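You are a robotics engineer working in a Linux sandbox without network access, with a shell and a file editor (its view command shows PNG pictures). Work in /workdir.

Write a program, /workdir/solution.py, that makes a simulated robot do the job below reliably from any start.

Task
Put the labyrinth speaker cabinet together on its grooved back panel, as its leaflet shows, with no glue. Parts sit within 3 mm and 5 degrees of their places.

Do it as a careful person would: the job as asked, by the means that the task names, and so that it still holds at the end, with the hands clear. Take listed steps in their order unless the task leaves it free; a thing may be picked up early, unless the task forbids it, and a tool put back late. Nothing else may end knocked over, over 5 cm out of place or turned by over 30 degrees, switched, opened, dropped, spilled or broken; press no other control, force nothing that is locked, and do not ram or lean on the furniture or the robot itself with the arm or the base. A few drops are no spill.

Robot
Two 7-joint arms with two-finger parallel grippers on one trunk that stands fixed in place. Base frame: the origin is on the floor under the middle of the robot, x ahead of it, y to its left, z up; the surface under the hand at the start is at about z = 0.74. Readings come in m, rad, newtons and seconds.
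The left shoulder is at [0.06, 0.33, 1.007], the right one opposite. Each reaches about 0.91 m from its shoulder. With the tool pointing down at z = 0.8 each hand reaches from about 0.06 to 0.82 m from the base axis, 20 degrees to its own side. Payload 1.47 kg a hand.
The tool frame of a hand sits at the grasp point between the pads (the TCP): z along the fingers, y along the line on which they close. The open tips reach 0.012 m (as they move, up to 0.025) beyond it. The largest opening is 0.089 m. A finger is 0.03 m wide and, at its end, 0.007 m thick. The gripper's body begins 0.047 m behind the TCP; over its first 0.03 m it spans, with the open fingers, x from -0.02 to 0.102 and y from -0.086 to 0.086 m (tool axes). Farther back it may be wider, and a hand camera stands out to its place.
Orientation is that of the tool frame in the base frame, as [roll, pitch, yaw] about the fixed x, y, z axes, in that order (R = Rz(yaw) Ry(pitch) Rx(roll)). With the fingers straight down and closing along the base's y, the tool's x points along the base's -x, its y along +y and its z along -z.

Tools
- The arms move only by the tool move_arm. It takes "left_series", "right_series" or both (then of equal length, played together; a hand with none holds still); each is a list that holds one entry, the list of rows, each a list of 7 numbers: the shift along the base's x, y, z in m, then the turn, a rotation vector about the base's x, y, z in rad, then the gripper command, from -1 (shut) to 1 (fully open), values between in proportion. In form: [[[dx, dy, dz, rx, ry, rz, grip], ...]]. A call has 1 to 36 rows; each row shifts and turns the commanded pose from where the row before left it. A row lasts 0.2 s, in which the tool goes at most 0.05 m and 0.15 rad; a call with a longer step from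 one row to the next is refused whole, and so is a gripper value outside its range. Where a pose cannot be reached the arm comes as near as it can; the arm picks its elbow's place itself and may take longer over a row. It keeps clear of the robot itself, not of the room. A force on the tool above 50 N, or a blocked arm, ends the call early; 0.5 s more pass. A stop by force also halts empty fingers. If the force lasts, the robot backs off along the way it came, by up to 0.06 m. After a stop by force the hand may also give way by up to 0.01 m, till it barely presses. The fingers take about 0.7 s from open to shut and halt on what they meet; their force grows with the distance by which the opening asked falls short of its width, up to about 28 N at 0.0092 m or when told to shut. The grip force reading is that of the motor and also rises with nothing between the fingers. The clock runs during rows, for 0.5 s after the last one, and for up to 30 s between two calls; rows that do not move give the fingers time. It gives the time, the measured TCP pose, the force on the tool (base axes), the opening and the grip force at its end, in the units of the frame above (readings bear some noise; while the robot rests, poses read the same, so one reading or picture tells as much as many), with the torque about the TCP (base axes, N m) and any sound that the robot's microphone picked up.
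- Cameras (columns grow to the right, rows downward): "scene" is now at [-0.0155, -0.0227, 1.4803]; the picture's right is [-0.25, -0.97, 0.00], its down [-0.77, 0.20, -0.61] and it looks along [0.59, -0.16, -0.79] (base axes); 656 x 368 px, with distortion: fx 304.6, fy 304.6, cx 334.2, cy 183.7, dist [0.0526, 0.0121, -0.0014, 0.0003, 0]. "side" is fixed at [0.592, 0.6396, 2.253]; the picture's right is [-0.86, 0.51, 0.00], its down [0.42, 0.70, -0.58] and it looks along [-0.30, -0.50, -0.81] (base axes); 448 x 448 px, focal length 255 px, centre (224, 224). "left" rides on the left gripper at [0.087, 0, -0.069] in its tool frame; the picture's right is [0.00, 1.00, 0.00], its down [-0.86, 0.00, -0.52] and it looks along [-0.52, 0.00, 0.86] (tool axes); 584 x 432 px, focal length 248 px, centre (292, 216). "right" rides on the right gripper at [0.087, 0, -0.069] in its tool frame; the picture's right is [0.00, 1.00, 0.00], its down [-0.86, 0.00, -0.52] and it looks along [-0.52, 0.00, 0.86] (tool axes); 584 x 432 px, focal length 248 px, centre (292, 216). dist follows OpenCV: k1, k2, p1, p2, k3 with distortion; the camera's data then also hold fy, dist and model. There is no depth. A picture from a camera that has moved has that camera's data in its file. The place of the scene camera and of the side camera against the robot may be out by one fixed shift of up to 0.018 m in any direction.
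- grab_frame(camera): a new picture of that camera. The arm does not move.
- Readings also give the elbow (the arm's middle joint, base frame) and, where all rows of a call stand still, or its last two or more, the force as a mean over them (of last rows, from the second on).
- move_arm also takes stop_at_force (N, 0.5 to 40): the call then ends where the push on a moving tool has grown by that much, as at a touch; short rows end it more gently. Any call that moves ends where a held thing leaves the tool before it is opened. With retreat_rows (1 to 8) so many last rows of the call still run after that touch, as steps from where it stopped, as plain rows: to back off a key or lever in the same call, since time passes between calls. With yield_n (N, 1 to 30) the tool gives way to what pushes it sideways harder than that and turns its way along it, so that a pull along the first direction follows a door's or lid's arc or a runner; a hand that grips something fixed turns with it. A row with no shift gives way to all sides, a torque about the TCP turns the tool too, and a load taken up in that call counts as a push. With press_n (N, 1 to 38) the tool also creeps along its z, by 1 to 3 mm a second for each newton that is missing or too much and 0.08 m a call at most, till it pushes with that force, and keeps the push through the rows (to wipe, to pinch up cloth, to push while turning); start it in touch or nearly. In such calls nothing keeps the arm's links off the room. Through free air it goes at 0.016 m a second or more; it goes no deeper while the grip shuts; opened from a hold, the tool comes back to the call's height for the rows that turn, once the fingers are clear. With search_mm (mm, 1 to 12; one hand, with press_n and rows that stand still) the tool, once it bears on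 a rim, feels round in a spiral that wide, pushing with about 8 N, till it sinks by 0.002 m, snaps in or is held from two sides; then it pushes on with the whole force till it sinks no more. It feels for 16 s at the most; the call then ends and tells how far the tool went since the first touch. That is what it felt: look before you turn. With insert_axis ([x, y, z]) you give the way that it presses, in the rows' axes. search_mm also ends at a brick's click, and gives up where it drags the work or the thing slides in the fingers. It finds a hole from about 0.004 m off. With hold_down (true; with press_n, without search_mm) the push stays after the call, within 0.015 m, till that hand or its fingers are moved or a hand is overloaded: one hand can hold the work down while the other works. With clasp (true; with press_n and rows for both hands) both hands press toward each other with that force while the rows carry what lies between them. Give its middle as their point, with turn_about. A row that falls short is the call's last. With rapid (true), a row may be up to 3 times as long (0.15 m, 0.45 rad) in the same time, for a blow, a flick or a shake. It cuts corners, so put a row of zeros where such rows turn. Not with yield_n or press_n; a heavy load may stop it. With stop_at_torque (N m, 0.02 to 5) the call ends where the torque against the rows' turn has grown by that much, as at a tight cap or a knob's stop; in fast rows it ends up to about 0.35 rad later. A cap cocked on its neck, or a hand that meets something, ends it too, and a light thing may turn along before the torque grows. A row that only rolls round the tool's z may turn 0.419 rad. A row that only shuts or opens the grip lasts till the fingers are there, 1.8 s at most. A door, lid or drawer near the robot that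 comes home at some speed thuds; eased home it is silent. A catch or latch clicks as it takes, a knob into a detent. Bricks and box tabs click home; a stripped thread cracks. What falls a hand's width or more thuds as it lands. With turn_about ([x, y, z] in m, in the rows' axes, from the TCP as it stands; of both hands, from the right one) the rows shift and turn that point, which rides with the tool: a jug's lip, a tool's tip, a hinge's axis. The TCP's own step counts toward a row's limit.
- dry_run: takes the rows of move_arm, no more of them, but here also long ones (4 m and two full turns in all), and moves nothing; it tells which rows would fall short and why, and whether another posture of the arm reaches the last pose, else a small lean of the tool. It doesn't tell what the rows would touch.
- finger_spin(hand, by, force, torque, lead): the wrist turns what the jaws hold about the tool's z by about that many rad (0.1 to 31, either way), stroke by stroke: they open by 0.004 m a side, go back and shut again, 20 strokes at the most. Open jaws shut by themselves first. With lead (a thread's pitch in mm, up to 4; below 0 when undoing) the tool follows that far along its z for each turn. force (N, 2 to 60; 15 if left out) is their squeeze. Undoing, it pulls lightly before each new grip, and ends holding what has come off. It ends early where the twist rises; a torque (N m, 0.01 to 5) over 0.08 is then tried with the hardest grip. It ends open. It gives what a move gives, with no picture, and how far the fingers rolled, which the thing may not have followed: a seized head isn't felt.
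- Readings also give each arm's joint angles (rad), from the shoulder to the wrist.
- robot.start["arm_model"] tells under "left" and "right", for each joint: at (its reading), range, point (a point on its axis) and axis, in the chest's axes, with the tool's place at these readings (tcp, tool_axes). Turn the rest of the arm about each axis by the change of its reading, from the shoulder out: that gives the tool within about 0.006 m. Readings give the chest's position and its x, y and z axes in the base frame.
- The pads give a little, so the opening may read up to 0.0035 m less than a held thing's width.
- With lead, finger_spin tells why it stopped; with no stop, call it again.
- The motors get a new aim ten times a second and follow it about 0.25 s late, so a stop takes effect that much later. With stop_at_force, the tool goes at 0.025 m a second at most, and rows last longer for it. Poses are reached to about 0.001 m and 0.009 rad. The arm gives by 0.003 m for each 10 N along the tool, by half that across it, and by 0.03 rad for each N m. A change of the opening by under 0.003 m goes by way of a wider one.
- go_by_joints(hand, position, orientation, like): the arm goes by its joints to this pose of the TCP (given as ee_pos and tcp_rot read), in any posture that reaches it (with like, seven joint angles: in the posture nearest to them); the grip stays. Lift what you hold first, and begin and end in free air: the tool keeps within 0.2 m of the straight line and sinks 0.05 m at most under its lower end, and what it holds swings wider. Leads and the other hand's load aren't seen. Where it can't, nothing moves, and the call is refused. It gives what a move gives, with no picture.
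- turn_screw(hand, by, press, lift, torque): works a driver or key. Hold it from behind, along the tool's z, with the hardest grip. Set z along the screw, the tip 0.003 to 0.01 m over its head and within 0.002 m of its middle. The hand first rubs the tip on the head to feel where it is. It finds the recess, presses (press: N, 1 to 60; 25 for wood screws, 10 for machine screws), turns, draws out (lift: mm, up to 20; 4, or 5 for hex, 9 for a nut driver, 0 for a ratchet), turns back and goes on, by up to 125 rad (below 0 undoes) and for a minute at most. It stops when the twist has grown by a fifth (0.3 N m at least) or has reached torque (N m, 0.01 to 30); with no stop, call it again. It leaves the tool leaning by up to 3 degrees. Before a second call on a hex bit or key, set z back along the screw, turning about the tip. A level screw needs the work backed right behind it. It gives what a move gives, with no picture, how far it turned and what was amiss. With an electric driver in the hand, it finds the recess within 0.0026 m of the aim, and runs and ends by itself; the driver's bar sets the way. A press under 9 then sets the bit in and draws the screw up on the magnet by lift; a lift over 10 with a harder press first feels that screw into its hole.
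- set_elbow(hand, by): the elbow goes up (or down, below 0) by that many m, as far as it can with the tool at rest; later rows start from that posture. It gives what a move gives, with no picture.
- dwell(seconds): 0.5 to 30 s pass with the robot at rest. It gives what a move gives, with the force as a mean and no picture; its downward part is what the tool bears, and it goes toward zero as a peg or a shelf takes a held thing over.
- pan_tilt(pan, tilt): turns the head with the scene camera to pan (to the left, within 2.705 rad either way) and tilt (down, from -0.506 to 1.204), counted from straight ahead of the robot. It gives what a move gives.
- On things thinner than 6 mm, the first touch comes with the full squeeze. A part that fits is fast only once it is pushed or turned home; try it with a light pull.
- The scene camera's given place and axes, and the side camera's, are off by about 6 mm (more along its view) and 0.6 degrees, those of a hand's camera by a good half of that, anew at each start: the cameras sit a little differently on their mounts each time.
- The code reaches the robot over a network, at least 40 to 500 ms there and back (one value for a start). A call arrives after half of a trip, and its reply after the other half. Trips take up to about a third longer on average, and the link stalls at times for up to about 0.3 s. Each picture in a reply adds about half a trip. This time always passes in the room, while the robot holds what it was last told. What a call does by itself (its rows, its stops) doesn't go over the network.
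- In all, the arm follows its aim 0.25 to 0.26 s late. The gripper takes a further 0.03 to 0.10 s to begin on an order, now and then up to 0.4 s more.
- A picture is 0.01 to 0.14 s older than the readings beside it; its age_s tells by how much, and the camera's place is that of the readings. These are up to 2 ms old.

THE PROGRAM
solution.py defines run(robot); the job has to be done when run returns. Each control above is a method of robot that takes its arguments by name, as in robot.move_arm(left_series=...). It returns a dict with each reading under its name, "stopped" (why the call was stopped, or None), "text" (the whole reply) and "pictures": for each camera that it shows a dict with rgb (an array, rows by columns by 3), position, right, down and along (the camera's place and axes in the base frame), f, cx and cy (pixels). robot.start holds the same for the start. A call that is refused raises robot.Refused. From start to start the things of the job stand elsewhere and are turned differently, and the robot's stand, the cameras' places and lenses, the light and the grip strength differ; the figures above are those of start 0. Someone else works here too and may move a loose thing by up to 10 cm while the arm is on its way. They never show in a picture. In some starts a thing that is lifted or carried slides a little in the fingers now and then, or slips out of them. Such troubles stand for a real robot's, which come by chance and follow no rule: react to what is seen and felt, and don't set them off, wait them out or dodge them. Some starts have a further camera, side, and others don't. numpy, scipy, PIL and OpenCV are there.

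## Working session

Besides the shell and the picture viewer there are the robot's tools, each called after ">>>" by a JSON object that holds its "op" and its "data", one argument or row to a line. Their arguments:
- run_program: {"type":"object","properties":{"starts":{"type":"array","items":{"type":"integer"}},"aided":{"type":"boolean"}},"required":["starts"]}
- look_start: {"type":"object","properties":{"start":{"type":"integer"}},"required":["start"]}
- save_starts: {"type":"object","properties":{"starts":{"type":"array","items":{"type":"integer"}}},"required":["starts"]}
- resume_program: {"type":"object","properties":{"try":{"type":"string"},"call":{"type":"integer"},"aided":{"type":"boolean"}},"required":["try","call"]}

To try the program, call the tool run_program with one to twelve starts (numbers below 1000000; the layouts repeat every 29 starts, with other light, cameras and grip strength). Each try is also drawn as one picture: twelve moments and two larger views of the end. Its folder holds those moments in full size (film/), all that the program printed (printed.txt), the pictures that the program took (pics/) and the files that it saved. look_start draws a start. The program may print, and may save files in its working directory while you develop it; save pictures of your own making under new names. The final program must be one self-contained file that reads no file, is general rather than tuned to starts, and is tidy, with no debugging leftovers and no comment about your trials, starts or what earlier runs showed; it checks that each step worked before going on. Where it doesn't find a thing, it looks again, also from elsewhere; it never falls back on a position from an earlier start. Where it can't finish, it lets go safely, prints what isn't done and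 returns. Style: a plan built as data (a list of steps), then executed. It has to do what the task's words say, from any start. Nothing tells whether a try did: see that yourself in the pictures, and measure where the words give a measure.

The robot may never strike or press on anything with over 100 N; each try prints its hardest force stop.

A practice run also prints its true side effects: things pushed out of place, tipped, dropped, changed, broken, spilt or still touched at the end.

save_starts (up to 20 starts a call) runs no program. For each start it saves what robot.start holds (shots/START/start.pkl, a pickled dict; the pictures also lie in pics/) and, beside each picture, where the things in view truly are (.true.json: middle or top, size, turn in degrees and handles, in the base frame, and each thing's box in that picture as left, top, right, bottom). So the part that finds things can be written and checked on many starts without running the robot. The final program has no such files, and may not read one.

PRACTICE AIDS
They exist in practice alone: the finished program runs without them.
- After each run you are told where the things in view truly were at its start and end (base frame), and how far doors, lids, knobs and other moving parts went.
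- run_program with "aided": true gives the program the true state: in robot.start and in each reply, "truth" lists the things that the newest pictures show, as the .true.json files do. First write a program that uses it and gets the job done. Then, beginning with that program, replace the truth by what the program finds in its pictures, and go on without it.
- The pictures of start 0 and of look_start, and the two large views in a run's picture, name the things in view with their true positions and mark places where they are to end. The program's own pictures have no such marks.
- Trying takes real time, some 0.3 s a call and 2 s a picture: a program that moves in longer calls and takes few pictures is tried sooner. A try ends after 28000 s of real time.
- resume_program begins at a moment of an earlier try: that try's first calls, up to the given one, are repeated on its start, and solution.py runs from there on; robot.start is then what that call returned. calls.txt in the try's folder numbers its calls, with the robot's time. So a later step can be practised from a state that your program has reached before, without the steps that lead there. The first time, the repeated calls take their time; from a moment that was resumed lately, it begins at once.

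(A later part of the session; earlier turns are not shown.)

View /workdir/view/m0.png

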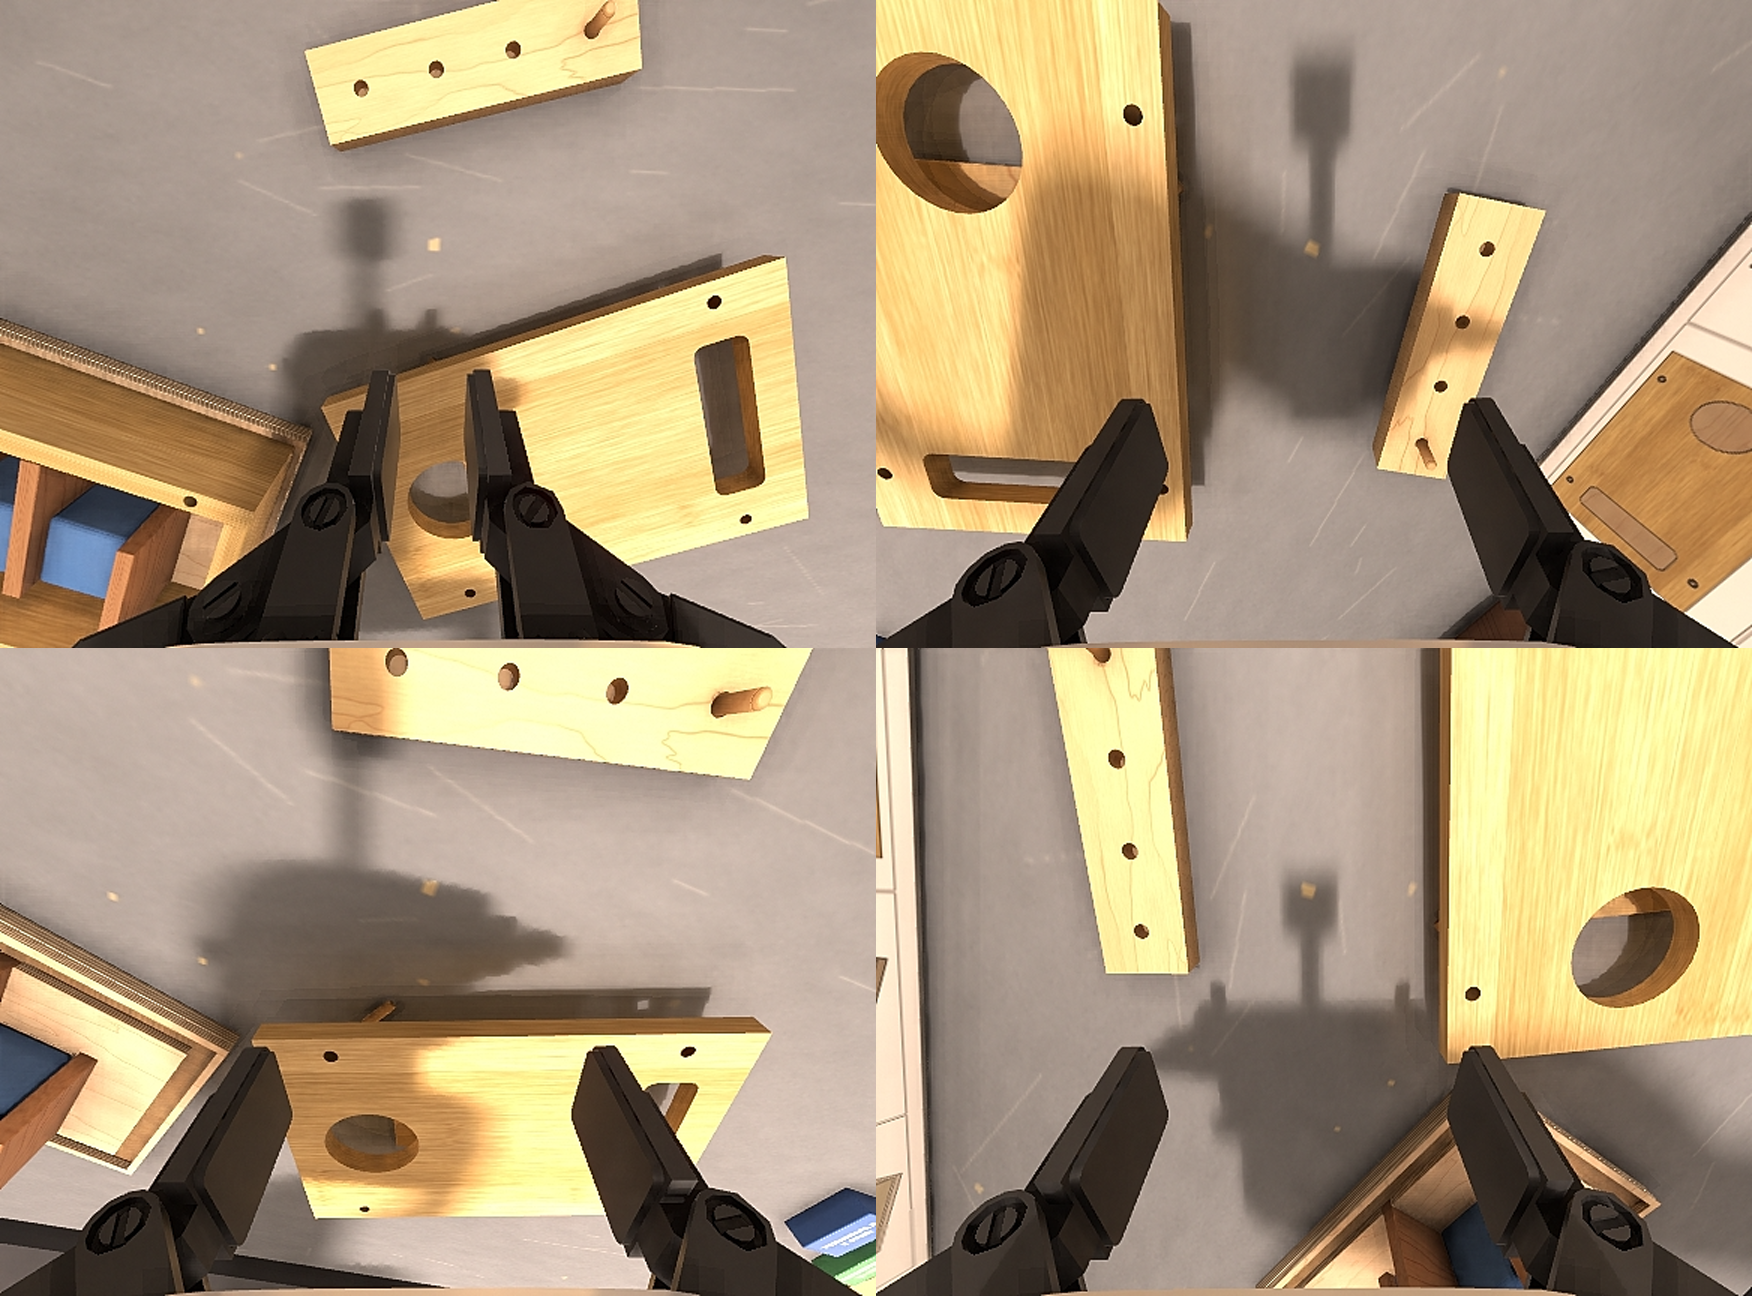

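```bash
cd /workdir && sed -n '/^\[ 580/,/^\[ 606/p' runs/030_start47/log.txt | cut -c1-230; echo; sed -n '/^\[ 624/,/^\[ 645/p' runs/030_start46/log.txt | cut -c1-230; echo; sed -n '/^\[ 344/,/^\[ 400/p' runs/030_start49/log.txt | cut -c1-230
```

```text
[ 580  1106s  884r]  move hand over [450.   -5.  909.4] [  0.  45. -90.] value 15.3
[ 587  1128s  900r]   hold dowel v[99, 100] moved [9.3 0.  4.2] [-0.  -1.5 -0. ]  sup 0.89
[ 594  1147s  912r] RECOVER Trouble the dowel does not come between the fingers
[ 605  1168s  929r]   audit [101, 102, 103] bac0.86/2233 baf1.00/364 rac0.78/482 div0.92/156 sho0.74/137 sho0.96/316 lon0.98/326 dow0.76/29 dam0.98/63 dam0.95/79 div0.89/183 div0.93/196 lon0.97/366
[ 605  1168s  929r] STEP first dowel
[ 605  1168s  938r]  move set down [450.   0. 743.] [-0. 90.  0.] value 24.3
[ 614  1198s  965r]  pick dowel left at [450.9  -1.5 743. ] [-0. 90.  0.] grasp [22.2  0.  19. ] [  0. -90.   0.] spare 0.198 wrist 0.78
[ 617  1209s  971r]   sighted [104] True [440.7  -0.5 743. ] [-179.2  -90.     0. ] [10.5] TRUE [441.   0. 743.] yaw -90.0 tilt 90
[ 620  1212s  982r]  pick dowel left at [440.7  -0.5 743. ] [-179.2  -90.     0. ] grasp [22.2  0.  19. ] [  0. -90.   0.] spare 0.207 wrist 0.8
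[ 623  1225s  987r]   sighted [106] True [441.4  -0.9 743. ] [179.8 -90.    0. ] [10.5] TRUE [441.   0. 743.] yaw -90.0 tilt 90
[ 631  1236s  993r]   holds 5.9 F [-0.1  0.4  1.1] q [ 0.5  0.5  0.2  2.  -0.1  0.6  0.8]
[ 632  1238s 1003r]  move hand over [450.   -4.9 909.4] [ -0.  -44.9  90. ] value 15.3
[ 636  1259s 1017r]     go_by_joints right {} [ 450.2 -109.3 1012.9] [-179.8   44.9  -90.1] F [-0.2  0.1 -0.1] op 21.5 [] [ 0.6 -0.2 -0.4  2.3  0.8  1.   1.4]
[ 640  1262s 1021r]   hold dowel v[108, 109] moved [-0.1 -0.1  0. ] [-0.   1.5  0. ]  sup 0.82
[ 647  1274s 1028r]   holds 6.2 F [-0.4 -0.3  0.2] q [ 0.7 -0.  -0.3  2.3  1.2  0.8  1.1]
[ 649  1277s 1030r]  move enter 1 value 0.1
[ 654  1287s 1037r]   fit back panel v[110] r5 sup 0.86/949 moved [-0.1  0.2  0. ] [-0.   0.  -0.1] -> [ 579.1 -173.4  747.5] [  0.    0.  100.8]
[ 654  1287s 1037r]   fit dowel hole v[110] r4 sup 0.93/44 moved [ 0.5 -0.5  0. ] [0. 0. 0.] 
[ 658  1291s 1040r]   fit back panel v[111] r5 sup 0.83/886 moved [-0.1 -0.1  0. ] [-0.  0.  0.] -> [ 578.9 -173.5  747.5] [  0.    0.  100.8]
[ 658  1291s 1040r]   fit dowel hole v[111] r4 sup 0.93/40 moved [ 0.5 -0.5  0. ] [0. 0. 0.] 
[ 659  1293s 1042r]   dowel in hand [-0.2  0.  27.1] [180.   0. 180.] hole [ 0.5 -0.5]
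[ 666  1305s 1051r]     move_arm right {'press_n': 4} [-0.9 -0.9 -0.2] [-0.1  0.1  0.2] F [-0.5 -0.   4. ] op 6.2 [] 
[ 667  1308s 1053r]     move_arm right {'press_n': 9} [-0.9 -1.9 -0.3] [-0.3  0.1  0.2] F [-1.1 -0.4  8.1] op 6.2 [] 
[ 667  1308s 1053r]   leave [-0.9 -1.9 -0.3] [-0.3  0.1  0.2] q [ 0.6  0.7 -0.6  1.6  0.5  1.   1.2]
[ 673  1318s 1058r]     move_arm right {'stop_at_force': 3} [ 662.7 -243.5  847.3] [179.9   0.2 -79. ] F [ 0.3 -0.3  0.9] op 0.1 ['stopped in row 6 (right hand): the force on the tool changed by as muc'] 
[ 674  1320s 1060r]     move_arm right {'press_n': 8} [ 665.2 -243.3  847.2] [-179.7    0.2  -79. ] F [-0.5 -0.3  6.4] op 0.1 [] 
[ 675  1322s 1061r]   SEATED [ 0.5 -0.5  0.2] [0. 0. 0.]
[ 675  1322s 1061r] STEP second dowel
[ 675  1322s 1061r]  pick dowel right at [ 780.2 -231.3  764. ] [ -0.   -0.  118.2] grasp [ 3.8  0.  26.8] [180. -12. 180.] spare 0.051 wrist 0.28
[ 677  1326s 1063r]     go_by_joints right {} [ 666.3 -230.5  980. ] [179.8 -11.9  -1.6] F [ 1.  -0.6 -0.1] op 22.1 [] [-0.3  0.4  0.6  1.6 -0.3  1.   0.4]
[ 679  1329s 1064r]   fit dowel block v[112] r5 sup 0.88/276 moved [-0.   0.1  0. ] [-0.  0. -0.] -> [ 788.9 -247.1  750. ] [ -0.    0.  118.2]
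[ 684  1337s 1068r]   holds 6.1 F [ 0.   0.1 -0.1] q [-0.1  1.   0.4  1.2 -0.5  0.9  0.4]
[ 684  1337s 1068r]   (drop due after 0.3s of carrying)
[ 686  1337s 1070r]   DROPPED dowel [ 779.3 -231.   780.9] [  0.    0.  178.4] in panel [ -94.1 -186.    33.4]
[ 686  1342s 1070r] RECOVER Astray the dowel has left the fingers
[ 686  1342s 1070r]   LOSE dowel [ 779.3 -231.   780.9] [  0.    0.  178.4]
[ 697  1362s 1081r]   FALLEN dowel v[113, 114, 115] from [ 779.3 -231.   780.9] [  0.    0.  178.4] -> [18.  0. 14.] [0. 0. 0.] 0s ('flat', -0.25) TRUE [ 780. -230.  764.] yaw -63.0 tilt 0
[ 697  1362s 1082r]   audit [113, 114, 115] bac0.91/2740 baf1.00/790 baf0.57/164 div0.89/174 sho0.90/342 sho0.96/165 lon0.99/350 dow0.93/663 dow0.88/109 dow0.89/111 dam0.97/119 dam0.91/75 div0.95/252 div0.99/111 lon0.97/548 dow0.6
[ 697  1362s 1082r] STEP second dowel
[ 697  1362s 1082r]  pick dowel right at [ 779.8 -231.   764. ] [  0.    0.  118.4] grasp [ 3.8  0.  26.8] [180. -12. 180.] spare 0.051 wrist 0.28
[ 700  1372s 1086r]   fit dowel block v[116] r5 sup 0.83/263 moved [0.2 0.1 0. ] [-0.  0. -0.] -> [ 788.6 -247.1  750. ] [  0.    0.  118.4]
[ 705  1380s 1090r]   holds 5.7 F [0.3 0.2 0. ] q [-0.1  1.   0.4  1.2 -0.5  0.8  0.4]
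[ 706  1382s 1091r]  move enter 0 value 0.0
[ 709  1388s 1097r]   fit back panel v[117] r5 sup 0.87/929 moved [0.1 0.1 0. ] [0.  0.  0.1] -> [ 579.  -173.4  747.5] [  0.    0.  100.9]
[ 709  1388s 1097r]   fit dowel hole v[117] r4 sup 0.98/44 moved [-0.  -0.1 -0. ] [ 0. -0. -0.] 
[ 713  1392s 1100r]   fit back panel v[118] r5 sup 0.84/843 moved [-0.  -0.1 -0. ] [ 0. -0.  0.] -> [ 579.  -173.5  747.5] [  0.   0. 101.]
[ 713  1392s 1100r]   fit dowel hole v[118] r4 sup 0.97/32 moved [-0. -0. -0.] [ 0. -0.  0.] 
[ 714  1394s 1102r]   dowel in hand [-1.7  0.  26.5] [180.  -12.1  -0. ] hole [-0. -0.]
[ 720  1401s 1107r]     move_arm right {'stop_at_force': 1.5} [ 3.2 -0.7 14.7] [-0.3 15.9  0. ] F [ 0.  -0.8  0.2] op 5.7 ['stopped in row 3 (right hand): the force on the tool changed by as muc'] 
[ 721  1406s 1112r]     move_arm right {'press_n': 4} [0.3 0.3 1.9] [-0.   0.1  0.3] F [0.1 0.6 4. ] op 5.7 [] 
[ 722  1409s 1115r]     move_arm right {'press_n': 9} [ 0.3 -0.5  1.9] [-0.1  0.2  0.3] F [-1.1 -0.2  8.5] op 5.7 [] 
[ 722  1409s 1115r]   leave [ 0.3 -0.5  1.9] [-0.1  0.2  0.3] q [-0.3  0.8  0.9  1.5 -0.5  1.  -1.1]
[ 728  1420s 1122r]     move_arm right {'stop_at_force': 3} [631.4 -77.3 847.1] [-179.8    0.   101.1] F [1.  0.7 0.1] op 0.0 ['stopped in row 6 (right hand): the force on the tool changed by as muc'] 
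[ 729  1421s 1124r]     move_arm right {'press_n': 8} [632.7 -76.3 846.9] [179.6  -0.1 101.1] F [-0.3 -0.2  7. ] op 0.0 [] 
[ 730  1423s 1125r]   SEATED [-0.  -0.  -0.1] [0. 0. 0.]
[ 730  1423s 1125r] STEP third dowel
[ 730  1423s 1125r]  pick dowel right at [ 797.2 -263.   764. ] [ -0.   -0.  118.4] grasp [ 3.8  0.  26.8] [180. -12. 180.] spare 0.038 wrist 0.23
[ 733  1429s 1129r]   fit dowel block v[119] r5 sup 0.91/188 moved [-0.3  0.2  0. ] [-0.   0.   0.1] -> [ 788.3 -246.9  750. ] [  0.    0.  118.5]
[ 740  1440s 1134r]   holds 5.8 F [ 0.  -0.2  0. ] q [-0.1  1.   0.3  1.1 -0.4  0.9  0.3]
[ 740  1440s 1134r]   (drop due after 1.5s of carrying)
[ 741  1442s 1135r]  move enter 0 value 0.0
[ 744  1442s 1139r]   DROPPED dowel [ 734.  -261.8  857.2] [ 0.3  0.1 -1.7] in panel [-116.1 -135.4  109.7]
[ 744  1447s 1139r] RECOVER Astray the dowel has left the fingers
[ 744  1447s 1139r]   LOSE dowel [ 734.  -261.8  857.2] [ 0.3  0.1 -1.7]
[ 762  1481s 1161r]   sighted [123, 124, 125] True [ 764.5 -272.   743. ] [100.8 -90.    0. ] [10.5] TRUE [ 764. -270.  743.] yaw 9.0 tilt 90
[ 762  1481s 1161r]   FALLEN dowel v[120, 121, 122] from [ 734.  -261.8  857.2] [ 0.3  0.1 -1.7] -> [ 764.5 -272.   743. ] [100.8 -90.    0. ] 13s ('flat', 1.05) TRUE [ 764. -270.  743.] yaw 9.0 tilt 90
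[ 762  1481s 1163r]   audit [120, 121, 122] bac0.91/2506 baf1.00/856 baf0.57/154 div0.99/73 sho0.90/320 sho0.97/169 lon1.00/324 dow0.98/555 dow0.98/111 dam0.95/87 dam0.97/76 div0.92/259 div0.98/119 lon0.96/503 dow0.80/87 dow0.59/5
[ 762  1481s 1163r] STEP third dowel
[ 762  1481s 1172r]  pick dowel right at [ 764.5 -272.   743. ] [100.8 -90.    0. ] grasp [21.4 13.5  0. ] [ 90.   0. -90.] spare 0.032 wrist -0.01
[ 765  1500s 1180r]   sighted [126] True [ 764.3 -270.8  743. ] [101.2 -90.    0. ] [10.5] TRUE [ 764. -270.  743.] yaw 9.0 tilt 90
[ 773  1511s 1187r]   holds 30.2 F [-0.   0.1  0.2] q [-0.1  1.1  0.3  1.  -0.3  1.1  0. ]
[ 774  1513s 1197r]  move set down [450.   0. 743.] [-0. 90.  0.] value 25.3
[ 778  1531s 1208r]     move_arm right {'stop_at_force': 3} [110.3  25.7 -65.1] [-128.5   89.9  130.7] F [-0.1 -0.7  0.1] op 30.2 ['stopped in row 6 (right hand): the force on the tool changed by as muc'] 
[ 781  1536s 1219r]  pick dowel left at [448.9   0.3 743. ] [-0. 90.  0.] grasp [22.2  0.  19. ] [  0. -90.   0.] spare 0.2 wrist 0.78
[ 786  1555s 1228r]   sighted [128] True [448.6   0.4 743. ] [179.9 -90.    0. ] [10.5] TRUE [449.   1. 743.] yaw 89.0 tilt 90
[ 794  1567s 1235r]   holds 6.0 F [-0.2  1.   2.3] q [ 0.2  0.5  0.5  2.  -0.4  0.7  0.9]
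[ 795  1569s 1246r]  move hand over [447.7  -4.2 909.2] [ 45.1   0.  -28.6] value 15.4
[ 802  1593s 1263r]   hold dowel v[130, 131] moved [ 0.5 -0.  -0. ] [ 0.  -0.4  0. ]  sup 0.82
[ 806  1601s 1268r]   holds 5.7 F [-0.2 -0.1  0.2] q [ 1.8 -0.3 -1.1  2.6  1.  -0.  -3. ]
[ 808  1604s 1271r]  move enter 1 value 0.1
[ 813  1614s 1278r]   fit back panel v[132] r5 sup 0.92/624 moved [-0.  -0.4  0. ] [ 0.  -0.  -0.1] -> [ 578.9 -173.8  747.5] [  0.    0.  100.9]
[ 813  1614s 1278r]   fit dowel hole v[132] r4 sup 1.00/36 moved [ 0.2  0.1 -0. ] [-0.  0. -0.] 
[ 817  1617s 1282r]   fit back panel v[133] r5 sup 0.86/575 moved [-0.4  0.3 -0. ] [ 0. -0. -0.] -> [ 578.6 -173.6  747.5] [  0.    0.  100.9]
[ 817  1617s 1282r]   fit dowel hole v[133] r4 sup 0.90/21 moved [ 0.2 -0.  -0. ] [-0.  0. -0.] 
[ 818  1619s 1283r]   dowel in hand [ 0.4  0.  27.2] [180.    0.2  -0. ] hole [ 0.2 -0. ]
[ 824  1626s 1288r]     move_arm right {'stop_at_force': 1.5} [-2.3  0.7 15. ] [  0.1 -16.1   0. ] F [-1.  -0.2  0. ] op 5.7 ['stopped in row 3 (right hand): the force on the tool changed by as muc'] 
[ 825  1631s 1293r]     move_arm right {'press_n': 4} [-0.1 -0.3  0. ] [ 0.2 -0.3 -0.2] F [ 0.  -0.3  3.3] op 5.7 [] 
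[ 826  1634s 1296r]     move_arm right {'press_n': 9} [ 0.  -1.7 -0.3] [ 0.1 -0.3 -0.2] F [-1.3 -0.9  8.6] op 5.7 [] 
[ 826  1634s 1296r]   leave [ 0.  -1.7 -0.3] [ 0.1 -0.3 -0.2] q [ 1.3  0.4 -0.9  2.1  0.4  0.8 -1.6]
[ 832  1644s 1301r]     move_arm right {'stop_at_force': 3} [ 494.8 -102.4  847.1] [-179.8    0.3  100.7] F [-0.2 -0.2  0.9] op 0.0 ['stopped in row 6 (right hand): the force on the tool changed by as muc'] 
[ 833  1646s 1303r]     move_arm right {'press_n': 8} [ 496.3 -102.3  847. ] [-179.9    0.1  100.7] F [-1.4 -0.   7.4] op 0.0 [] 
[ 834  1648s 1304r]   SEATED [ 0.2 -0.  -0. ] [0. 0. 0.]
[ 834  1648s 1304r] STEP fourth dowel
[ 834  1648s 1304r]  pick dowel right at [ 814.  -294.5  764. ] [  0.    0.  118.4] grasp [ 7.4  0.  25.6] [180. -24. 180.] spare 0.061 wrist -0.42
[ 836  1653s 1306r]     go_by_joints right {} [ 666.5 -312.7  980. ] [179.8 -23.8  28.6] F [ 0.1 -1.5  0.4] op 22.2 [] [-0.1  0.2  0.1  1.9  0.3  0.7 -0.7]
[ 838  1656s 1308r]   fit dowel block v[134] r5 sup 0.83/163 moved [-0.2  0.1  0. ] [0. 0. 0.] -> [ 788.3 -246.9  750. ] [  0.    0.  118.4]
[ 845  1666s 1312r]   holds 6.1 F [0.  0.1 0.4] q [-0.1  1.   0.1  1.3  0.2  0.6 -0.7]
[ 845  1666s 1312r]   (drop due after 1.0s of carrying)
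[ 846  1668s 1314r]  move enter 0 value 0.2
[ 849  1668s 1315r]   DROPPED dowel [ 813.7 -295.3  857.4] [-0.3 -0.2 28.4] in panel [-163.9 -207.9  109.9]
[ 849  1672s 1315r] RECOVER Astray the dowel has left the fingers
[ 849  1672s 1315r]   LOSE dowel [ 813.7 -295.3  857.4] [-0.3 -0.2 28.4]
[ 858  1690s 1325r]   FALLEN dowel v[135, 136, 137] from [ 813.7 -295.3  857.4] [-0.3 -0.2 28.4] -> [-54.   0.  14.] [0. 0. 0.] 0s ('flat', -0.25) TRUE [ 814. -294.  764.] yaw -63.0 tilt 0
[ 858  1690s 1326r]   audit [135, 136, 137] bac0.91/2348 baf0.99/1007 baf0.51/112 div0.99/86 sho0.86/283 sho0.90/131 lon1.00/279 dow0.99/617 dam1.00/51 dam0.96/76 div0.95/177 div0.89/124 lon0.95/506 dow0.61/87 dow0.71/58 dow0.45/2
[ 858  1690s 1326r] STEP fourth dowel
[ 858  1690s 1326r]  pick dowel right at [ 814.2 -294.8  764. ] [  0.    0.  118.4] grasp [ 7.4  0.  25.6] [180. -24. 180.] spare 0.06 wrist -0.42
[ 861  1698s 1330r]   fit dowel block v[138] r5 sup 0.93/163 moved [ 0.1 -0.1  0. ] [ 0.  0. -0.] -> [ 788.9 -247.7  750. ] [  0.    0.  118.4]
[ 866  1707s 1333r]   holds 5.9 F [-0. -0. -0.] q [-0.1  1.   0.2  1.3  0.1  0.6 -0.6]
[ 867  1708s 1334r]  move enter 0 value 0.2
[ 870  1714s 1338r]   fit back panel v[139] r5 sup 0.86/767 moved [ 0.5  0.  -0. ] [ 0.  0. -0.] -> [ 579.1 -173.6  747.5] [  0.    0.  100.9]
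[ 870  1714s 1338r]   fit dowel hole v[139] r4 sup 1.00/34 moved [ 0.3  0.  -0. ] [-0.  0.  0.] 
[ 874  1718s 1341r]   fit back panel v[140] r5 sup 0.76/702 moved [ 0.1 -0.1 -0. ] [ 0.  0. -0.] -> [ 579.2 -173.6  747.5] [  0.    0.  100.8]
[ 874  1718s 1341r]   fit dowel hole v[140] r4 sup 1.00/18 moved [ 0.5 -0.3 -0. ] [ 0.  0. -0.] 
[ 875  1720s 1342r]   dowel in hand [-3.9  0.  26.1] [180. -24.  -0.] hole [ 0.5 -0.3]
[ 877  1723s 1344r]     move_arm right {'stop_at_force': 1.5} [ 2.1 -0.5 15.3] [-0.2 15.9  0.1] F [ 0.4  0.  -0.1] op 5.9 ['stopped in row 3 (right hand): the force on the tool changed by as muc'] 
[ 878  1728s 1349r]     move_arm right {'press_n': 4} [0.1 0.1 4. ] [0.1 0.1 0.2] F [-0.2  1.3  3.4] op 5.9 [] 
[ 879  1731s 1352r]     move_arm right {'press_n': 9} [ 0.1 -0.5  4.2] [0.1 0.2 0.2] F [-2.2  1.   8.4] op 5.9 [] 
[ 879  1731s 1352r]   leave [ 0.1 -0.5  4.2] [0.1 0.2 0.2] q [-0.4  0.3  0.4  2.1  0.4  0.9 -2.1]
[ 885  1742s 1358r]     move_arm right {'stop_at_force': 3} [ 527.  -268.9  847.3] [179.8   0.1 100.6] F [0.7 0.2 0.9] op 0.0 ['stopped in row 6 (right hand): the force on the tool changed by as muc'] 
[ 886  1744s 1360r]     move_arm right {'press_n': 8} [ 529.2 -268.8  846.8] [179.5   0.1 100.6] F [-0.4  0.2  7. ] op 0.0 [] 
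[ 887  1745s 1362r]   SEATED [ 0.5 -0.3 -0.2] [0. 0. 0.]
[ 887  1745s 1362r] STEP baffle
[ 896  1759s 1372r]   audit [141, 142, 143] bac0.85/3693 baf1.00/911 baf0.62/124 rac0.83/261 div0.90/251 sho0.84/378 sho0.88/378 lon0.99/497 dow0.95/318 dam0.89/111 dam0.80/159 div0.88/257 div0.85/279 lon0.97/512 dow0.68/87 dow0.7
[ 896  1759s 1372r]  pick baffle right at [ 556.5 -411.1  774. ] [0. 0. 0.] grasp [109.4   0.    7.9] [180.   0. -90.] spare 0.113 wrist 1.54
[ 899  1766s 1375r]   fit baffle v[144] r5 sup 0.97/301 moved [ 0.6 -0.9 -0. ] [-0.  -0.   0.2] -> [ 557.2 -412.   774. ] [-0.  -0.   0.2]
[ 903  1773s 1378r]   holds 20.7 F [ 0.5 -0.1 -0.3] q [-0.1  0.7 -0.   1.6  0.   0.8  1.4]
[ 903  1773s 1378r]   (drop due after 5.5s of carrying)
[ 904  1775s 1380r]  move enter 0 value 0.3
[ 907  1775s 1385r]   DROPPED baffle [ 577.9 -169.8  881.1] [  0.2  10.  100.9] in panel [  4.1   0.7 133.6]
[ 919  1803s 1397r]   audit [145, 146, 147] bac0.94/1446 baf0.99/1234 baf0.53/299 rac0.84/259 dow0.93/314 dow0.82/33 dow0.97/33 dow0.88/33 dow0.94/33
[ 919  1803s 1397r]   fit baffle v[145, 146, 147] r5 sup 0.99/1234 moved [0. 0. 0.] [0. 0. 0.] 
[ 919  1803s 1397r]   SEATED [-0.  -0.1  0.4] [0. 0. 0.]
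[ 921  1809s 1400r] END

[ 624  1018s  808r]  move hand over [390.    4.7 909.3] [  45.1    0.  -180. ] value 16.2
[ 631  1037s  822r]   hold dowel v[135, 136] moved [0. 0. 0.] [0. 0. 0.] raised sup 0.48
< truncated lines 137-620 >
... 775.5] [ 178.4  -18.1 -153.9] [4.4] TRUE [ 728. -339.  764.] yaw -75.0 tilt 0
[1274  2688s 2012r]   FALLEN dowel v[244, 245, 246] from [ 628.8 -272.7  755. ] [  0.    0.  174.1] -> [ 724.1 -301.4  775.5] [ 178.4  -18.1 -153.9] 87s ('free', -0.26) TRUE [ 728. -339.  764.] yaw -75.0 tilt 0
[1274  2688s 2013r]   audit [244, 245, 246] bac0.83/1350 baf0.99/1039 div0.88/139 div0.99/150 lon0.97/320 lon1.00/89 dow0.99/611 dow1.00/111 dam0.83/63 dam0.84/58 div0.96/96 dow0.93/29 dow0.20/174
[1274  2688s 2013r] STEP third dowel
[1274  2688s 2013r]  pick dowel right at [ 724.1 -301.4  775.5] [ 178.4  -18.1 -153.9] grasp [ 7.4  0.  25.6] [180. -24. 180.] spare 0.078 wrist -0.33
[1277  2697s 2019r]   sighted [265, 262, 263] True [ 724.5 -302.1  774.3] [  -0.8  -20.9 -165. ] [4.7] TRUE [ 728. -339.  764.] yaw -75.0 tilt 0
[1280  2701s 2022r]  pick dowel right at [ 724.5 -302.1  774.3] [  -0.8  -20.9 -165. ] grasp [ 7.4  0.  25.6] [180. -24. 180.] spare 0.069 wrist -0.12
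[1283  2705s 2025r]   sighted [267, 262, 263] True [ 724.5 -302.1  774.3] [  -0.8  -20.9 -165. ] [4.5] TRUE [ 728. -339.  764.] yaw -75.0 tilt 0
[1295  2728s 2038r] RECOVER Trouble the dowel does not come between the fingers
[1295  2728s 2038r]   LOSE dowel [ 724.5 -302.1  774.3] [  -0.8  -20.9 -165. ]
[1315  2769s 2068r]   sighted [272, 273, 274] False [ 729.  -294.4  775. ] [0.  0.  4.8] [-2.] TRUE [ 728. -339.  764.] yaw -75.0 tilt 0
[1324  2787s 2081r]   sighted [275, 276, 277] False [ 712.  -228.4  763. ] [106.4 -90.    0. ] [-0.3] TRUE [ 546. -269.  743.] yaw -119.0 tilt 90
[1333  2805s 2097r]   sighted [278, 279, 280] False [ 827.8 -258.9  755. ] [ 0.   0.  -2.4] [-2.5] TRUE [ 728. -339.  764.] yaw -75.0 tilt 0
[1342  2825s 2116r]   sighted [281, 282, 283] False [ 733.2 -333.7  788.2] [-156.    12.3  100.8] [-2.5] TRUE [ 728. -339.  764.] yaw -75.0 tilt 0
[1351  2841s 2128r]   sighted [284, 285, 286] False [ 602.1 -434.7  786.6] [-112.9   18.    66.9] [-2.7] TRUE [ 728. -339.  764.] yaw -75.0 tilt 0
[1360  2858s 2141r]   sighted [287, 288, 289] False [ 682.6 -225.8  767.9] [10.6 33.4 -1.7] [-0.9] TRUE [ 546. -269.  743.] yaw -119.0 tilt 90
[1360  2858s 2141r]   FALLEN dowel v[269, 270, 271] from [ 724.5 -302.1  774.3] [  -0.8  -20.9 -165. ] -> None 87s None TRUE [ 546. -269.  743.] yaw -119.0 tilt 90
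[1360  2858s 2142r]   audit [269, 270, 271] bac0.83/655 baf1.00/1330 div0.74/39 div0.98/49 sho0.82/98 lon0.94/101 lon0.94/36 dow0.91/553 dow0.64/111 dam0.59/29 dam0.61/31 div0.87/23
[1362  2864s 2146r]     go_by_joints right {} [ 717.3 -269.9  979.1] [179.9 -11.9 -77.5] F [ 0.9  0.3 -0.6] op 88.7 [] [ 0.3  0.7 -0.2  1.  -0.1  1.4  1.5]
[1379  2897s 2172r]   sighted [293, 294, 295] False [ 730.6 -298.6  775. ] [ 0.   0.  26.2] [-0.6] TRUE [ 728. -339.  764.] yaw -75.0 tilt 0
[1388  2914s 2185r]   sighted [296, 297, 298] True [ 712.3 -225.6  763. ] [107.1 -90.    0. ] [4.8] TRUE [ 728. -339.  764.] yaw -75.0 tilt 0
[1388  2914s 2185r]   FALLEN dowel v[290, 291, 292] from [ 724.5 -302.1  774.3] [  -0.8  -20.9 -165. ] -> [ 712.3 -225.6  763. ] [107.1 -90.    0. ] 27s ('flat', 0.08) TRUE [ 728. -339.  764.] yaw -75.0 tilt 0
[1388  2914s 2186r]   audit [290, 291, 292] bac0.84/663 baf0.98/1331 div0.51/39 div0.98/50 sho0.79/98 lon0.97/99 lon0.97/39 dow0.89/545 dow0.85/111 dam0.52/29 dam0.60/30 div0.71/21 dow0.32/174
[1388  2914s 2186r] STEP third dowel
[1388  2914s 2193r]  pick dowel right at [ 712.3 -225.6  763. ] [107.1 -90.    0. ] grasp [22.2  0.  19. ] [  0. -90.   0.] spare 0.066 wrist -1.58
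[1391  2926s 2199r]   sighted [299] False [ 712.3 -225.6  763. ] [-72.9 -90.    0. ] [-2.6] TRUE [ 546. -269.  743.] yaw -119.0 tilt 90
[1391  2926s 2199r] RECOVER Astray the dowel is not where it was
[1391  2926s 2199r]   LOSE dowel [ 712.3 -225.6  763. ] [-72.9 -90.    0. ]
[1409  2961s 2227r]   sighted [303, 304, 305] False [ 733.4 -342.7  763. ] [ 99.8 -90.    0. ] [-2.5] TRUE [ 728. -339.  764.] yaw -75.0 tilt 0
[1418  2980s 2240r]   sighted [306, 307, 308] False [ 819.8 -125.7  755. ] [  0.    0.  -15.7] [-2.5] TRUE [ 546. -269.  743.] yaw -119.0 tilt 90
[1427  2997s 2253r]   sighted [309, 310, 311] False [ 702.6 -236.2  775. ] [0.  0.  0.7] [-2.7] TRUE [ 728. -339.  764.] yaw -75.0 tilt 0
[1436  3016s 2267r]   sighted [312, 313, 314] False [ 723.8 -353.   768.7] [ -6.6  42.2 106. ] [-2.4] TRUE [ 728. -339.  764.] yaw -75.0 tilt 0
[1445  3033s 2280r]   sighted [315, 316, 317] False [ 716.6 -296.   778.1] [ -7.8 -21.3 -44.8] [-2.6] TRUE [ 728. -339.  764.] yaw -75.0 tilt 0
[1454  3050s 2291r]   sighted [318, 319, 320] False [ 725.5 -331.7  792.3] [-170.7   -7.7 -159.8] [-2.5] TRUE [ 728. -339.  764.] yaw -75.0 tilt 0
[1454  3050s 2291r]   FALLEN dowel v[300, 301, 302] from [ 712.3 -225.6  763. ] [-72.9 -90.    0. ] -> None 78s None TRUE [ 728. -339.  764.] yaw -75.0 tilt 0
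[1454  3050s 2291r]   audit [300, 301, 302] bac0.92/1290 baf1.00/1054 rac0.90/42 div0.93/120 div1.00/72 sho0.94/96 lon0.98/322 lon1.00/113 dow0.99/552 dow1.00/108 dam0.94/35 div0.93/28 sho0.93/29 dow0.66/29
[1472  3086s 2321r]   sighted [324, 325, 326] False [ 728.7 -354.   763. ] [ 13.2 -90.    0. ] [-2.5] TRUE [ 728. -339.  764.] yaw -75.0 tilt 0
[1481  3104s 2340r]   sighted [327, 328, 329] False [ 820.  -122.6  755. ] [ 0.   0.  12.5] [-2.5] TRUE [ 728. -339.  764.] yaw -75.0 tilt 0
[1490  3121s 2355r]   sighted [330, 331, 332] False [ 711.8 -227.8  763. ] [106.5 -90.    0. ] [0.9] TRUE [ 546. -269.  743.] yaw -119.0 tilt 90
[1499  3141s 2375r]   sighted [333, 334, 335] False [ 728.2 -358.9  758.1] [ 90.5  -6.8 -79.6] [-2.6] TRUE [ 728. -339.  764.] yaw -75.0 tilt 0
[1508  3158s 2390r]   sighted [336, 337, 338] False [ 726.7 -332.4  782.3] [-12.7  -6.5  -2.9] [-2.6] TRUE [ 728. -339.  764.] yaw -75.0 tilt 0
[1517  3175s 2405r]   sighted [339, 340, 341] False [ 717.5 -297.4  774.3] [ -8.9 -19.7 -43.4] [-1.8] TRUE [ 728. -339.  764.] yaw -75.0 tilt 0
[1517  3175s 2405r]   FALLEN dowel v[321, 322, 323] from [ 712.3 -225.6  763. ] [-72.9 -90.    0. ] -> None 101s None TRUE [ 728. -339.  764.] yaw -75.0 tilt 0
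[1517  3175s 2406r]   audit [321, 322, 323] bac0.90/1279 baf1.00/1063 rac0.89/38 div0.97/117 div1.00/72 sho0.95/98 lon0.97/318 lon1.00/117 dow0.99/550 dow1.00/107 dam0.85/34 div0.93/28 sho0.88/25 dow0.55/29
[1550  3249s 2471r]   sighted [348, 349, 350] False [765.3 176.1 763. ] [104. -90.   0.] [2.] TRUE [ 728. -339.  764.] yaw -75.0 tilt 0
[1561  3272s 2486r]   sighted [351, 352, 353] True [ 628.1 -272.2  755. ] [ 0.   0.  -5.3] [6.5] TRUE [ 728. -339.  764.] yaw -75.0 tilt 0
[1561  3272s 2487r]   FALLEN dowel v[342, 343, 344, 345, 346, 347] from [ 712.3 -225.6  763. ] [-72.9 -90.    0. ] -> [ 628.1 -272.2  755. ] [ 0.   0.  -5.3] 48s ('flat', 0.39) TRUE [ 728. -339.  764.] yaw -75.0 tilt 0
[1561  3272s 2487r] STEP third dowel
[1561  3272s 2487r]  pick dowel right at [ 628.1 -272.2  755. ] [ 0.   0.  -5.3] grasp [ 0.   0.  27.2] [180.   0. 180.] spare 0.153 wrist -0.23
[1564  3280s 2492r]   sighted [354] True [ 629.2 -272.   755. ] [   0.     0.  -164.7] [10.4] TRUE [ 728. -339.  764.] yaw -75.0 tilt 0
[1567  3284s 2495r]  pick dowel right at [ 629.2 -272.   755. ] [   0.     0.  -164.7] grasp [ 0.   0.  27.2] [180.   0. 180.] spare 0.152 wrist -0.07
[1570  3289s 2498r]   sighted [356] True [ 629.1 -272.3  755. ] [   0.     0.  -176.1] [10.3] TRUE [ 728. -339.  764.] yaw -75.0 tilt 0
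[1573  3292s 2501r]  pick dowel right at [ 629.1 -272.3  755. ] [   0.     0.  -176.1] grasp [ 0.   0.  27.2] [180.   0. 180.] spare 0.152 wrist 0.13
[1576  3297s 2504r]   sighted [358] True [ 629.3 -272.6  755. ] [   0.     0.  -177.9] [10.4] TRUE [ 728. -339.  764.] yaw -75.0 tilt 0
[1585  3315s 2512r] RECOVER Trouble the dowel does not come between the fingers
[1585  3315s 2512r]   LOSE dowel [ 629.3 -272.6  755. ] [   0.     0.  -177.9]
[1605  3354s 2541r]   sighted [363, 364, 365] False [ 735.2 -352.6  763. ] [ 21.5 -90.    0. ] [-2.5] TRUE [ 728. -339.  764.] yaw -75.0 tilt 0
[1610  3366s 2549r]     go_by_joints right {} [ 535.9 -399.   980.2] [179.9   0.1   7.9] F [-0.2  0.3  0.2] op 88.8 [] [ 0.1  0.  -0.3  2.   0.   1.1 -0.3]
[1615  3374s 2557r]   sighted [366, 367, 368] False [ 564.4 -395.1  783. ] [121.2 -90.    0. ] [-2.6] TRUE [ 728. -339.  764.] yaw -75.0 tilt 0
[1624  3391s 2570r]   sighted [369, 370, 371] False [ 511.3 -237.3  783. ] [ 19.3 -90.    0. ] [-2.5] TRUE [ 378. -113.  808.] yaw 25.0 tilt 180
[1633  3418s 2597r]   sighted [372, 373, 374] True [ 738.3 -350.5  757.9] [ 89.4  32.1 -41. ] [4.3] TRUE [ 728. -339.  764.] yaw -75.0 tilt 0
[1633  3418s 2598r]   FALLEN dowel v[360, 361, 362] from [ 629.3 -272.6  755. ] [   0.     0.  -177.9] -> [ 738.3 -350.5  757.9] [ 89.4  32.1 -41. ] 72s ('free', 0.37) TRUE [ 728. -339.  764.] yaw -75.0 tilt 0
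[1633  3418s 2599r]   audit [360, 361, 362] bac0.84/1342 baf0.99/1038 div0.95/147 div0.94/150 lon0.96/319 lon1.00/83 dow0.98/608 dow0.97/109 dam0.97/63 dam0.93/60 div0.91/97 dow0.53/17 dow0.38/60
[1633  3418s 2599r] STEP third dowel
[1633  3418s 2599r] RECOVER Blocked the dowel is hemmed in
[1633  3418s 2602r]   DRAG dowel right [ 738.8 -351.3  788.7] [165.  -13.4  46.8] [ -4.7 -24.6   0. ]
[1636  3436s 2614r]     move_arm right {'stop_at_force': 2} [ 737.1 -350.4  787.2] [165.1 -13.5  46.6] F [ 0.  -0.2  0.4] op 0.0 ['stopped in row 24 (right hand): the force on the tool changed by as mu'] 
[1637  3440s 2618r]     move_arm right {'press_n': 5} [ 733.9 -375.6  787.2] [164.9 -13.7  46.5] F [0.1 0.1 4.8] op 0.0 [] 
[1637  3440s 2618r]   LOSE dowel [ 738.3 -350.5  757.9] [ 89.4  32.1 -41. ]
[1638  3442s 2620r] RECOVER NoneType None
[1658  3482s 2650r]   sighted [378, 379, 380] False [ 699.9 -328.8  755. ] [ 0.   0.  -2.2] [0.8] TRUE [ 724. -365.  764.] yaw -75.0 tilt 0
[1667  3501s 2662r]   sighted [381, 382, 383] False [ 822.7 -331.5  755. ] [0.  0.  6.1] [-2.5] TRUE [ 724. -365.  764.] yaw -75.0 tilt 0
[1676  3518s 2673r]   sighted [384, 385, 386] False [ 742.5 -376.4  755. ] [  0.    0.  -19.3] [2.4] TRUE [ 724. -365.  764.] yaw -75.0 tilt 0
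[1685  3538s 2688r]   sighted [387, 388, 389] True [ 734.7 -345.2  774.6] [  3.6 -29.3  52.2] [5.] TRUE [ 724. -365.  764.] yaw -75.0 tilt 0
[1685  3538s 2688r]   FALLEN dowel v[375, 376, 377] from [ 735.1 -375.7  757.9] [ 89.4  32.1 -41. ] -> [ 734.7 -345.2  774.6] [  3.6 -29.3  52.2] 51s ('free', 0.07) TRUE [ 724. -365.  764.] yaw -75.0 tilt 0
[1685  3538s 2688r]   LOSE dowel block [ 713.9 -287.4  750. ] [  0.   -0.  -74.8]
[1685  3538s 2689r]   audit [375, 376, 377] bac0.92/418 baf1.00/1113 div0.94/17 sho0.71/28 lon1.00/101 dam0.96/28 div0.67/46 dow0.21/174
[1694  3557s 2700r]   fit dowel block v[390, 391, 392] r4 sup 0.99/537 moved [-0.1  0.   0. ] [-0.   0.   0.2] -> [ 710.9 -312.4  750. ] [  0.   -0.  -75.2]
[1694  3557s 2701r]   audit [390, 391, 392] bac0.89/812 baf1.00/1283 div0.84/56 div0.97/60 sho0.78/101 lon0.96/125 lon0.99/85 dam0.67/30 dam0.94/35 div1.00/22 dow0.22/174 dow0.99/537 dow0.95/106
[1694  3557s 2701r] STEP third dowel
[1694  3557s 2701r]  pick dowel right at [ 734.7 -345.2  774.6] [  3.6 -29.3  52.2] grasp [ 0.   0.  27.2] [180.   0. 180.] spare 0.104 wrist -1.04
[1697  3565s 2707r]   sighted [393, 387, 388] False [ 734.7 -345.2  774.6] [  -3.6   29.3 -127.8] [-2.5] TRUE [ 724. -365.  764.] yaw -75.0 tilt 0
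[1697  3565s 2707r] GIVEUP third dowel the dowel is not where it was
[1699  3570s 2710r] STEP fourth dowel
[1699  3570s 2710r]  pick dowel right at [ 724.8 -364.5  764. ] [  0.   -0.  -75.2] grasp [ 0.   0.  27.2] [180.   0. 180.] spare 0.059 wrist 1.88
[1702  3577s 2715r]   fit dowel block v[394] r5 sup 0.90/160 moved [-0.3 -0.3  0. ] [ 0. -0. -0.] -> [ 710.6 -312.7  750. ] [  0.   -0.  -75.3]
[1706  3585s 2723r]   holds 5.7 F [ 0.  -0.1  0.1] q [-0.2  0.9  0.2  1.3 -0.2  1.   1.9]
[1706  3585s 2723r]   (drop due after 2.3s of carrying)
[1707  3587s 2725r]  move enter 0 value 0.1
[1710  3587s 2732r]   DROPPED dowel [ 649.7 -304.2  859.4] [ -1.8  -2.1 104.3] in panel [169.7 252.2 111.9]
[1710  3593s 2732r] RECOVER Astray the dowel has left the fingers
[1710  3593s 2732r]   LOSE dowel [ 649.7 -304.2  859.4] [ -1.8  -2.1 104.3]
[1728  3625s 2766r]   sighted [398, 399, 400] True [ 656.7 -336.1  755. ] [ 0.  0. 25.] [10.3] TRUE [ 658. -336.  755.] yaw -59.0 tilt 0
[1728  3625s 2766r]   FALLEN dowel v[395, 396, 397] from [ 649.7 -304.2  859.4] [ -1.8  -2.1 104.3] -> [ 656.7 -336.1  755. ] [ 0.  0. 25.] 19s ('flat', 0.97) TRUE [ 658. -336.  755.] yaw -59.0 tilt 0
[1728  3625s 2766r]   LOSE dowel [ 734.7 -345.2  774.6] [  -3.6   29.3 -127.8]
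[1728  3625s 2767r]   audit [395, 396, 397] bac0.91/1026 baf0.99/1203 div0.93/59 div1.00/122 lon0.97/204 lon1.00/84 dam0.79/53 dam0.85/40 div0.89/104 dow0.96/27 dow0.95/270 dow0.55/174
[1737  3644s 2784r]   fit dowel v[401, 402, 403] r4 sup 0.53/174 moved [ 1.1  0.4 -0. ] [ 0.   0.  -2.4] -> [ 838.7 -334.9  774.6] [-3.6 29.3 -5.2]
[1737  3644s 2784r]   audit [401, 402, 403] bac0.90/531 baf0.99/1245 div0.79/29 div1.00/28 sho0.80/61 lon0.98/95 dam1.00/29 dam0.96/28 div0.81/48 dow0.99/442 dow0.60/174 dow0.53/174
[1737  3644s 2784r] STEP fourth dowel
[1737  3644s 2784r]  pick dowel right at [ 656.7 -336.1  755. ] [ 0.  0. 25.] grasp [ 0.   0.  27.2] [180.   0. 180.] spare 0.128 wrist -0.35
[1740  3652s 2791r]   sighted [404] True [ 659.6 -335.8  755. ] [   0.     0.  -159.6] [10.5] TRUE [ 658. -336.  755.] yaw -59.0 tilt 0
[1749  3668s 2802r]   holds 6.1 F [-0.   0.1  0.3] q [-0.4  0.7  0.5  1.6 -0.4  0.9 -0.1]
[1750  3670s 2804r]  move enter 0 value 0.1
[1753  3675s 2810r]   fit back panel v[406] r5 sup 0.86/553 moved [-0.7  0.1  0. ] [ 0. -0.  0.] -> [471.3 -57.5 747.5] [   0.     0.  -110.3]
[1753  3675s 2810r]   fit dowel hole v[406] r4 sup 1.00/36 moved [ 0.   0.3 -0. ] [-0. -0. -0.] 
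[1757  3680s 2815r]   fit back panel v[407] r5 sup 0.82/535 moved [ 0.4 -0.2  0. ] [ 0. -0.  0.] -> [471.7 -57.6 747.5] [   0.     0.  -110.3]
[1757  3680s 2815r]   fit dowel hole v[407] r4 sup 1.00/23 moved [ 0.1  0.3 -0. ] [-0.  0. -0.] 
[1758  3682s 2817r]   dowel in hand [-0.4  0.  28.5] [180.  -0. 180.] hole [0.1 0.3]
[1764  3691s 2825r]     move_arm right {'stop_at_force': 1.5} [ 2.4 -0.4 15.8] [-0.2 15.9  0.2] F [-0.9 -0.3  0.3] op 6.1 ['stopped in row 3 (right hand): the force on the tool changed by as muc'] 
[1765  3696s 2832r]     move_arm right {'press_n': 4} [0.5 0.4 6.8] [ 0.2 -0.2 -0.2] F [-0.4 -0.6  3.3] op 5.5 [] 
[1766  3699s 2836r]     move_arm right {'press_n': 9} [-0.5  0.9 -0.1] [ 0.3  0.1 -0.2] F [-0.9 -0.   6.1] op 5.5 [] 
[1766  3699s 2836r]   leave [-0.5  0.9 -0.1] [ 0.3  0.1 -0.2] q [ 0.1  0.7  0.6  1.6 -0.5  1.  -0.4]
[1772  3711s 2846r]     move_arm right {'stop_at_force': 3} [567.   -0.8 847.2] [-180.    -0.3   69.6] F [-0.2  0.2  0.6] op 0.2 ['stopped in row 6 (right hand): the force on the tool changed by as muc'] 
[1773  3713s 2848r]     move_arm right {'press_n': 8} [568.6  -0.5 846.8] [179.8  -0.4  69.6] F [-0.8 -1.8  7.1] op 0.2 [] 
[1774  3715s 2850r]   SEATED [ 0.1  0.3 -0.2] [0. 0. 0.]
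[1776  3721s 2853r] END
```

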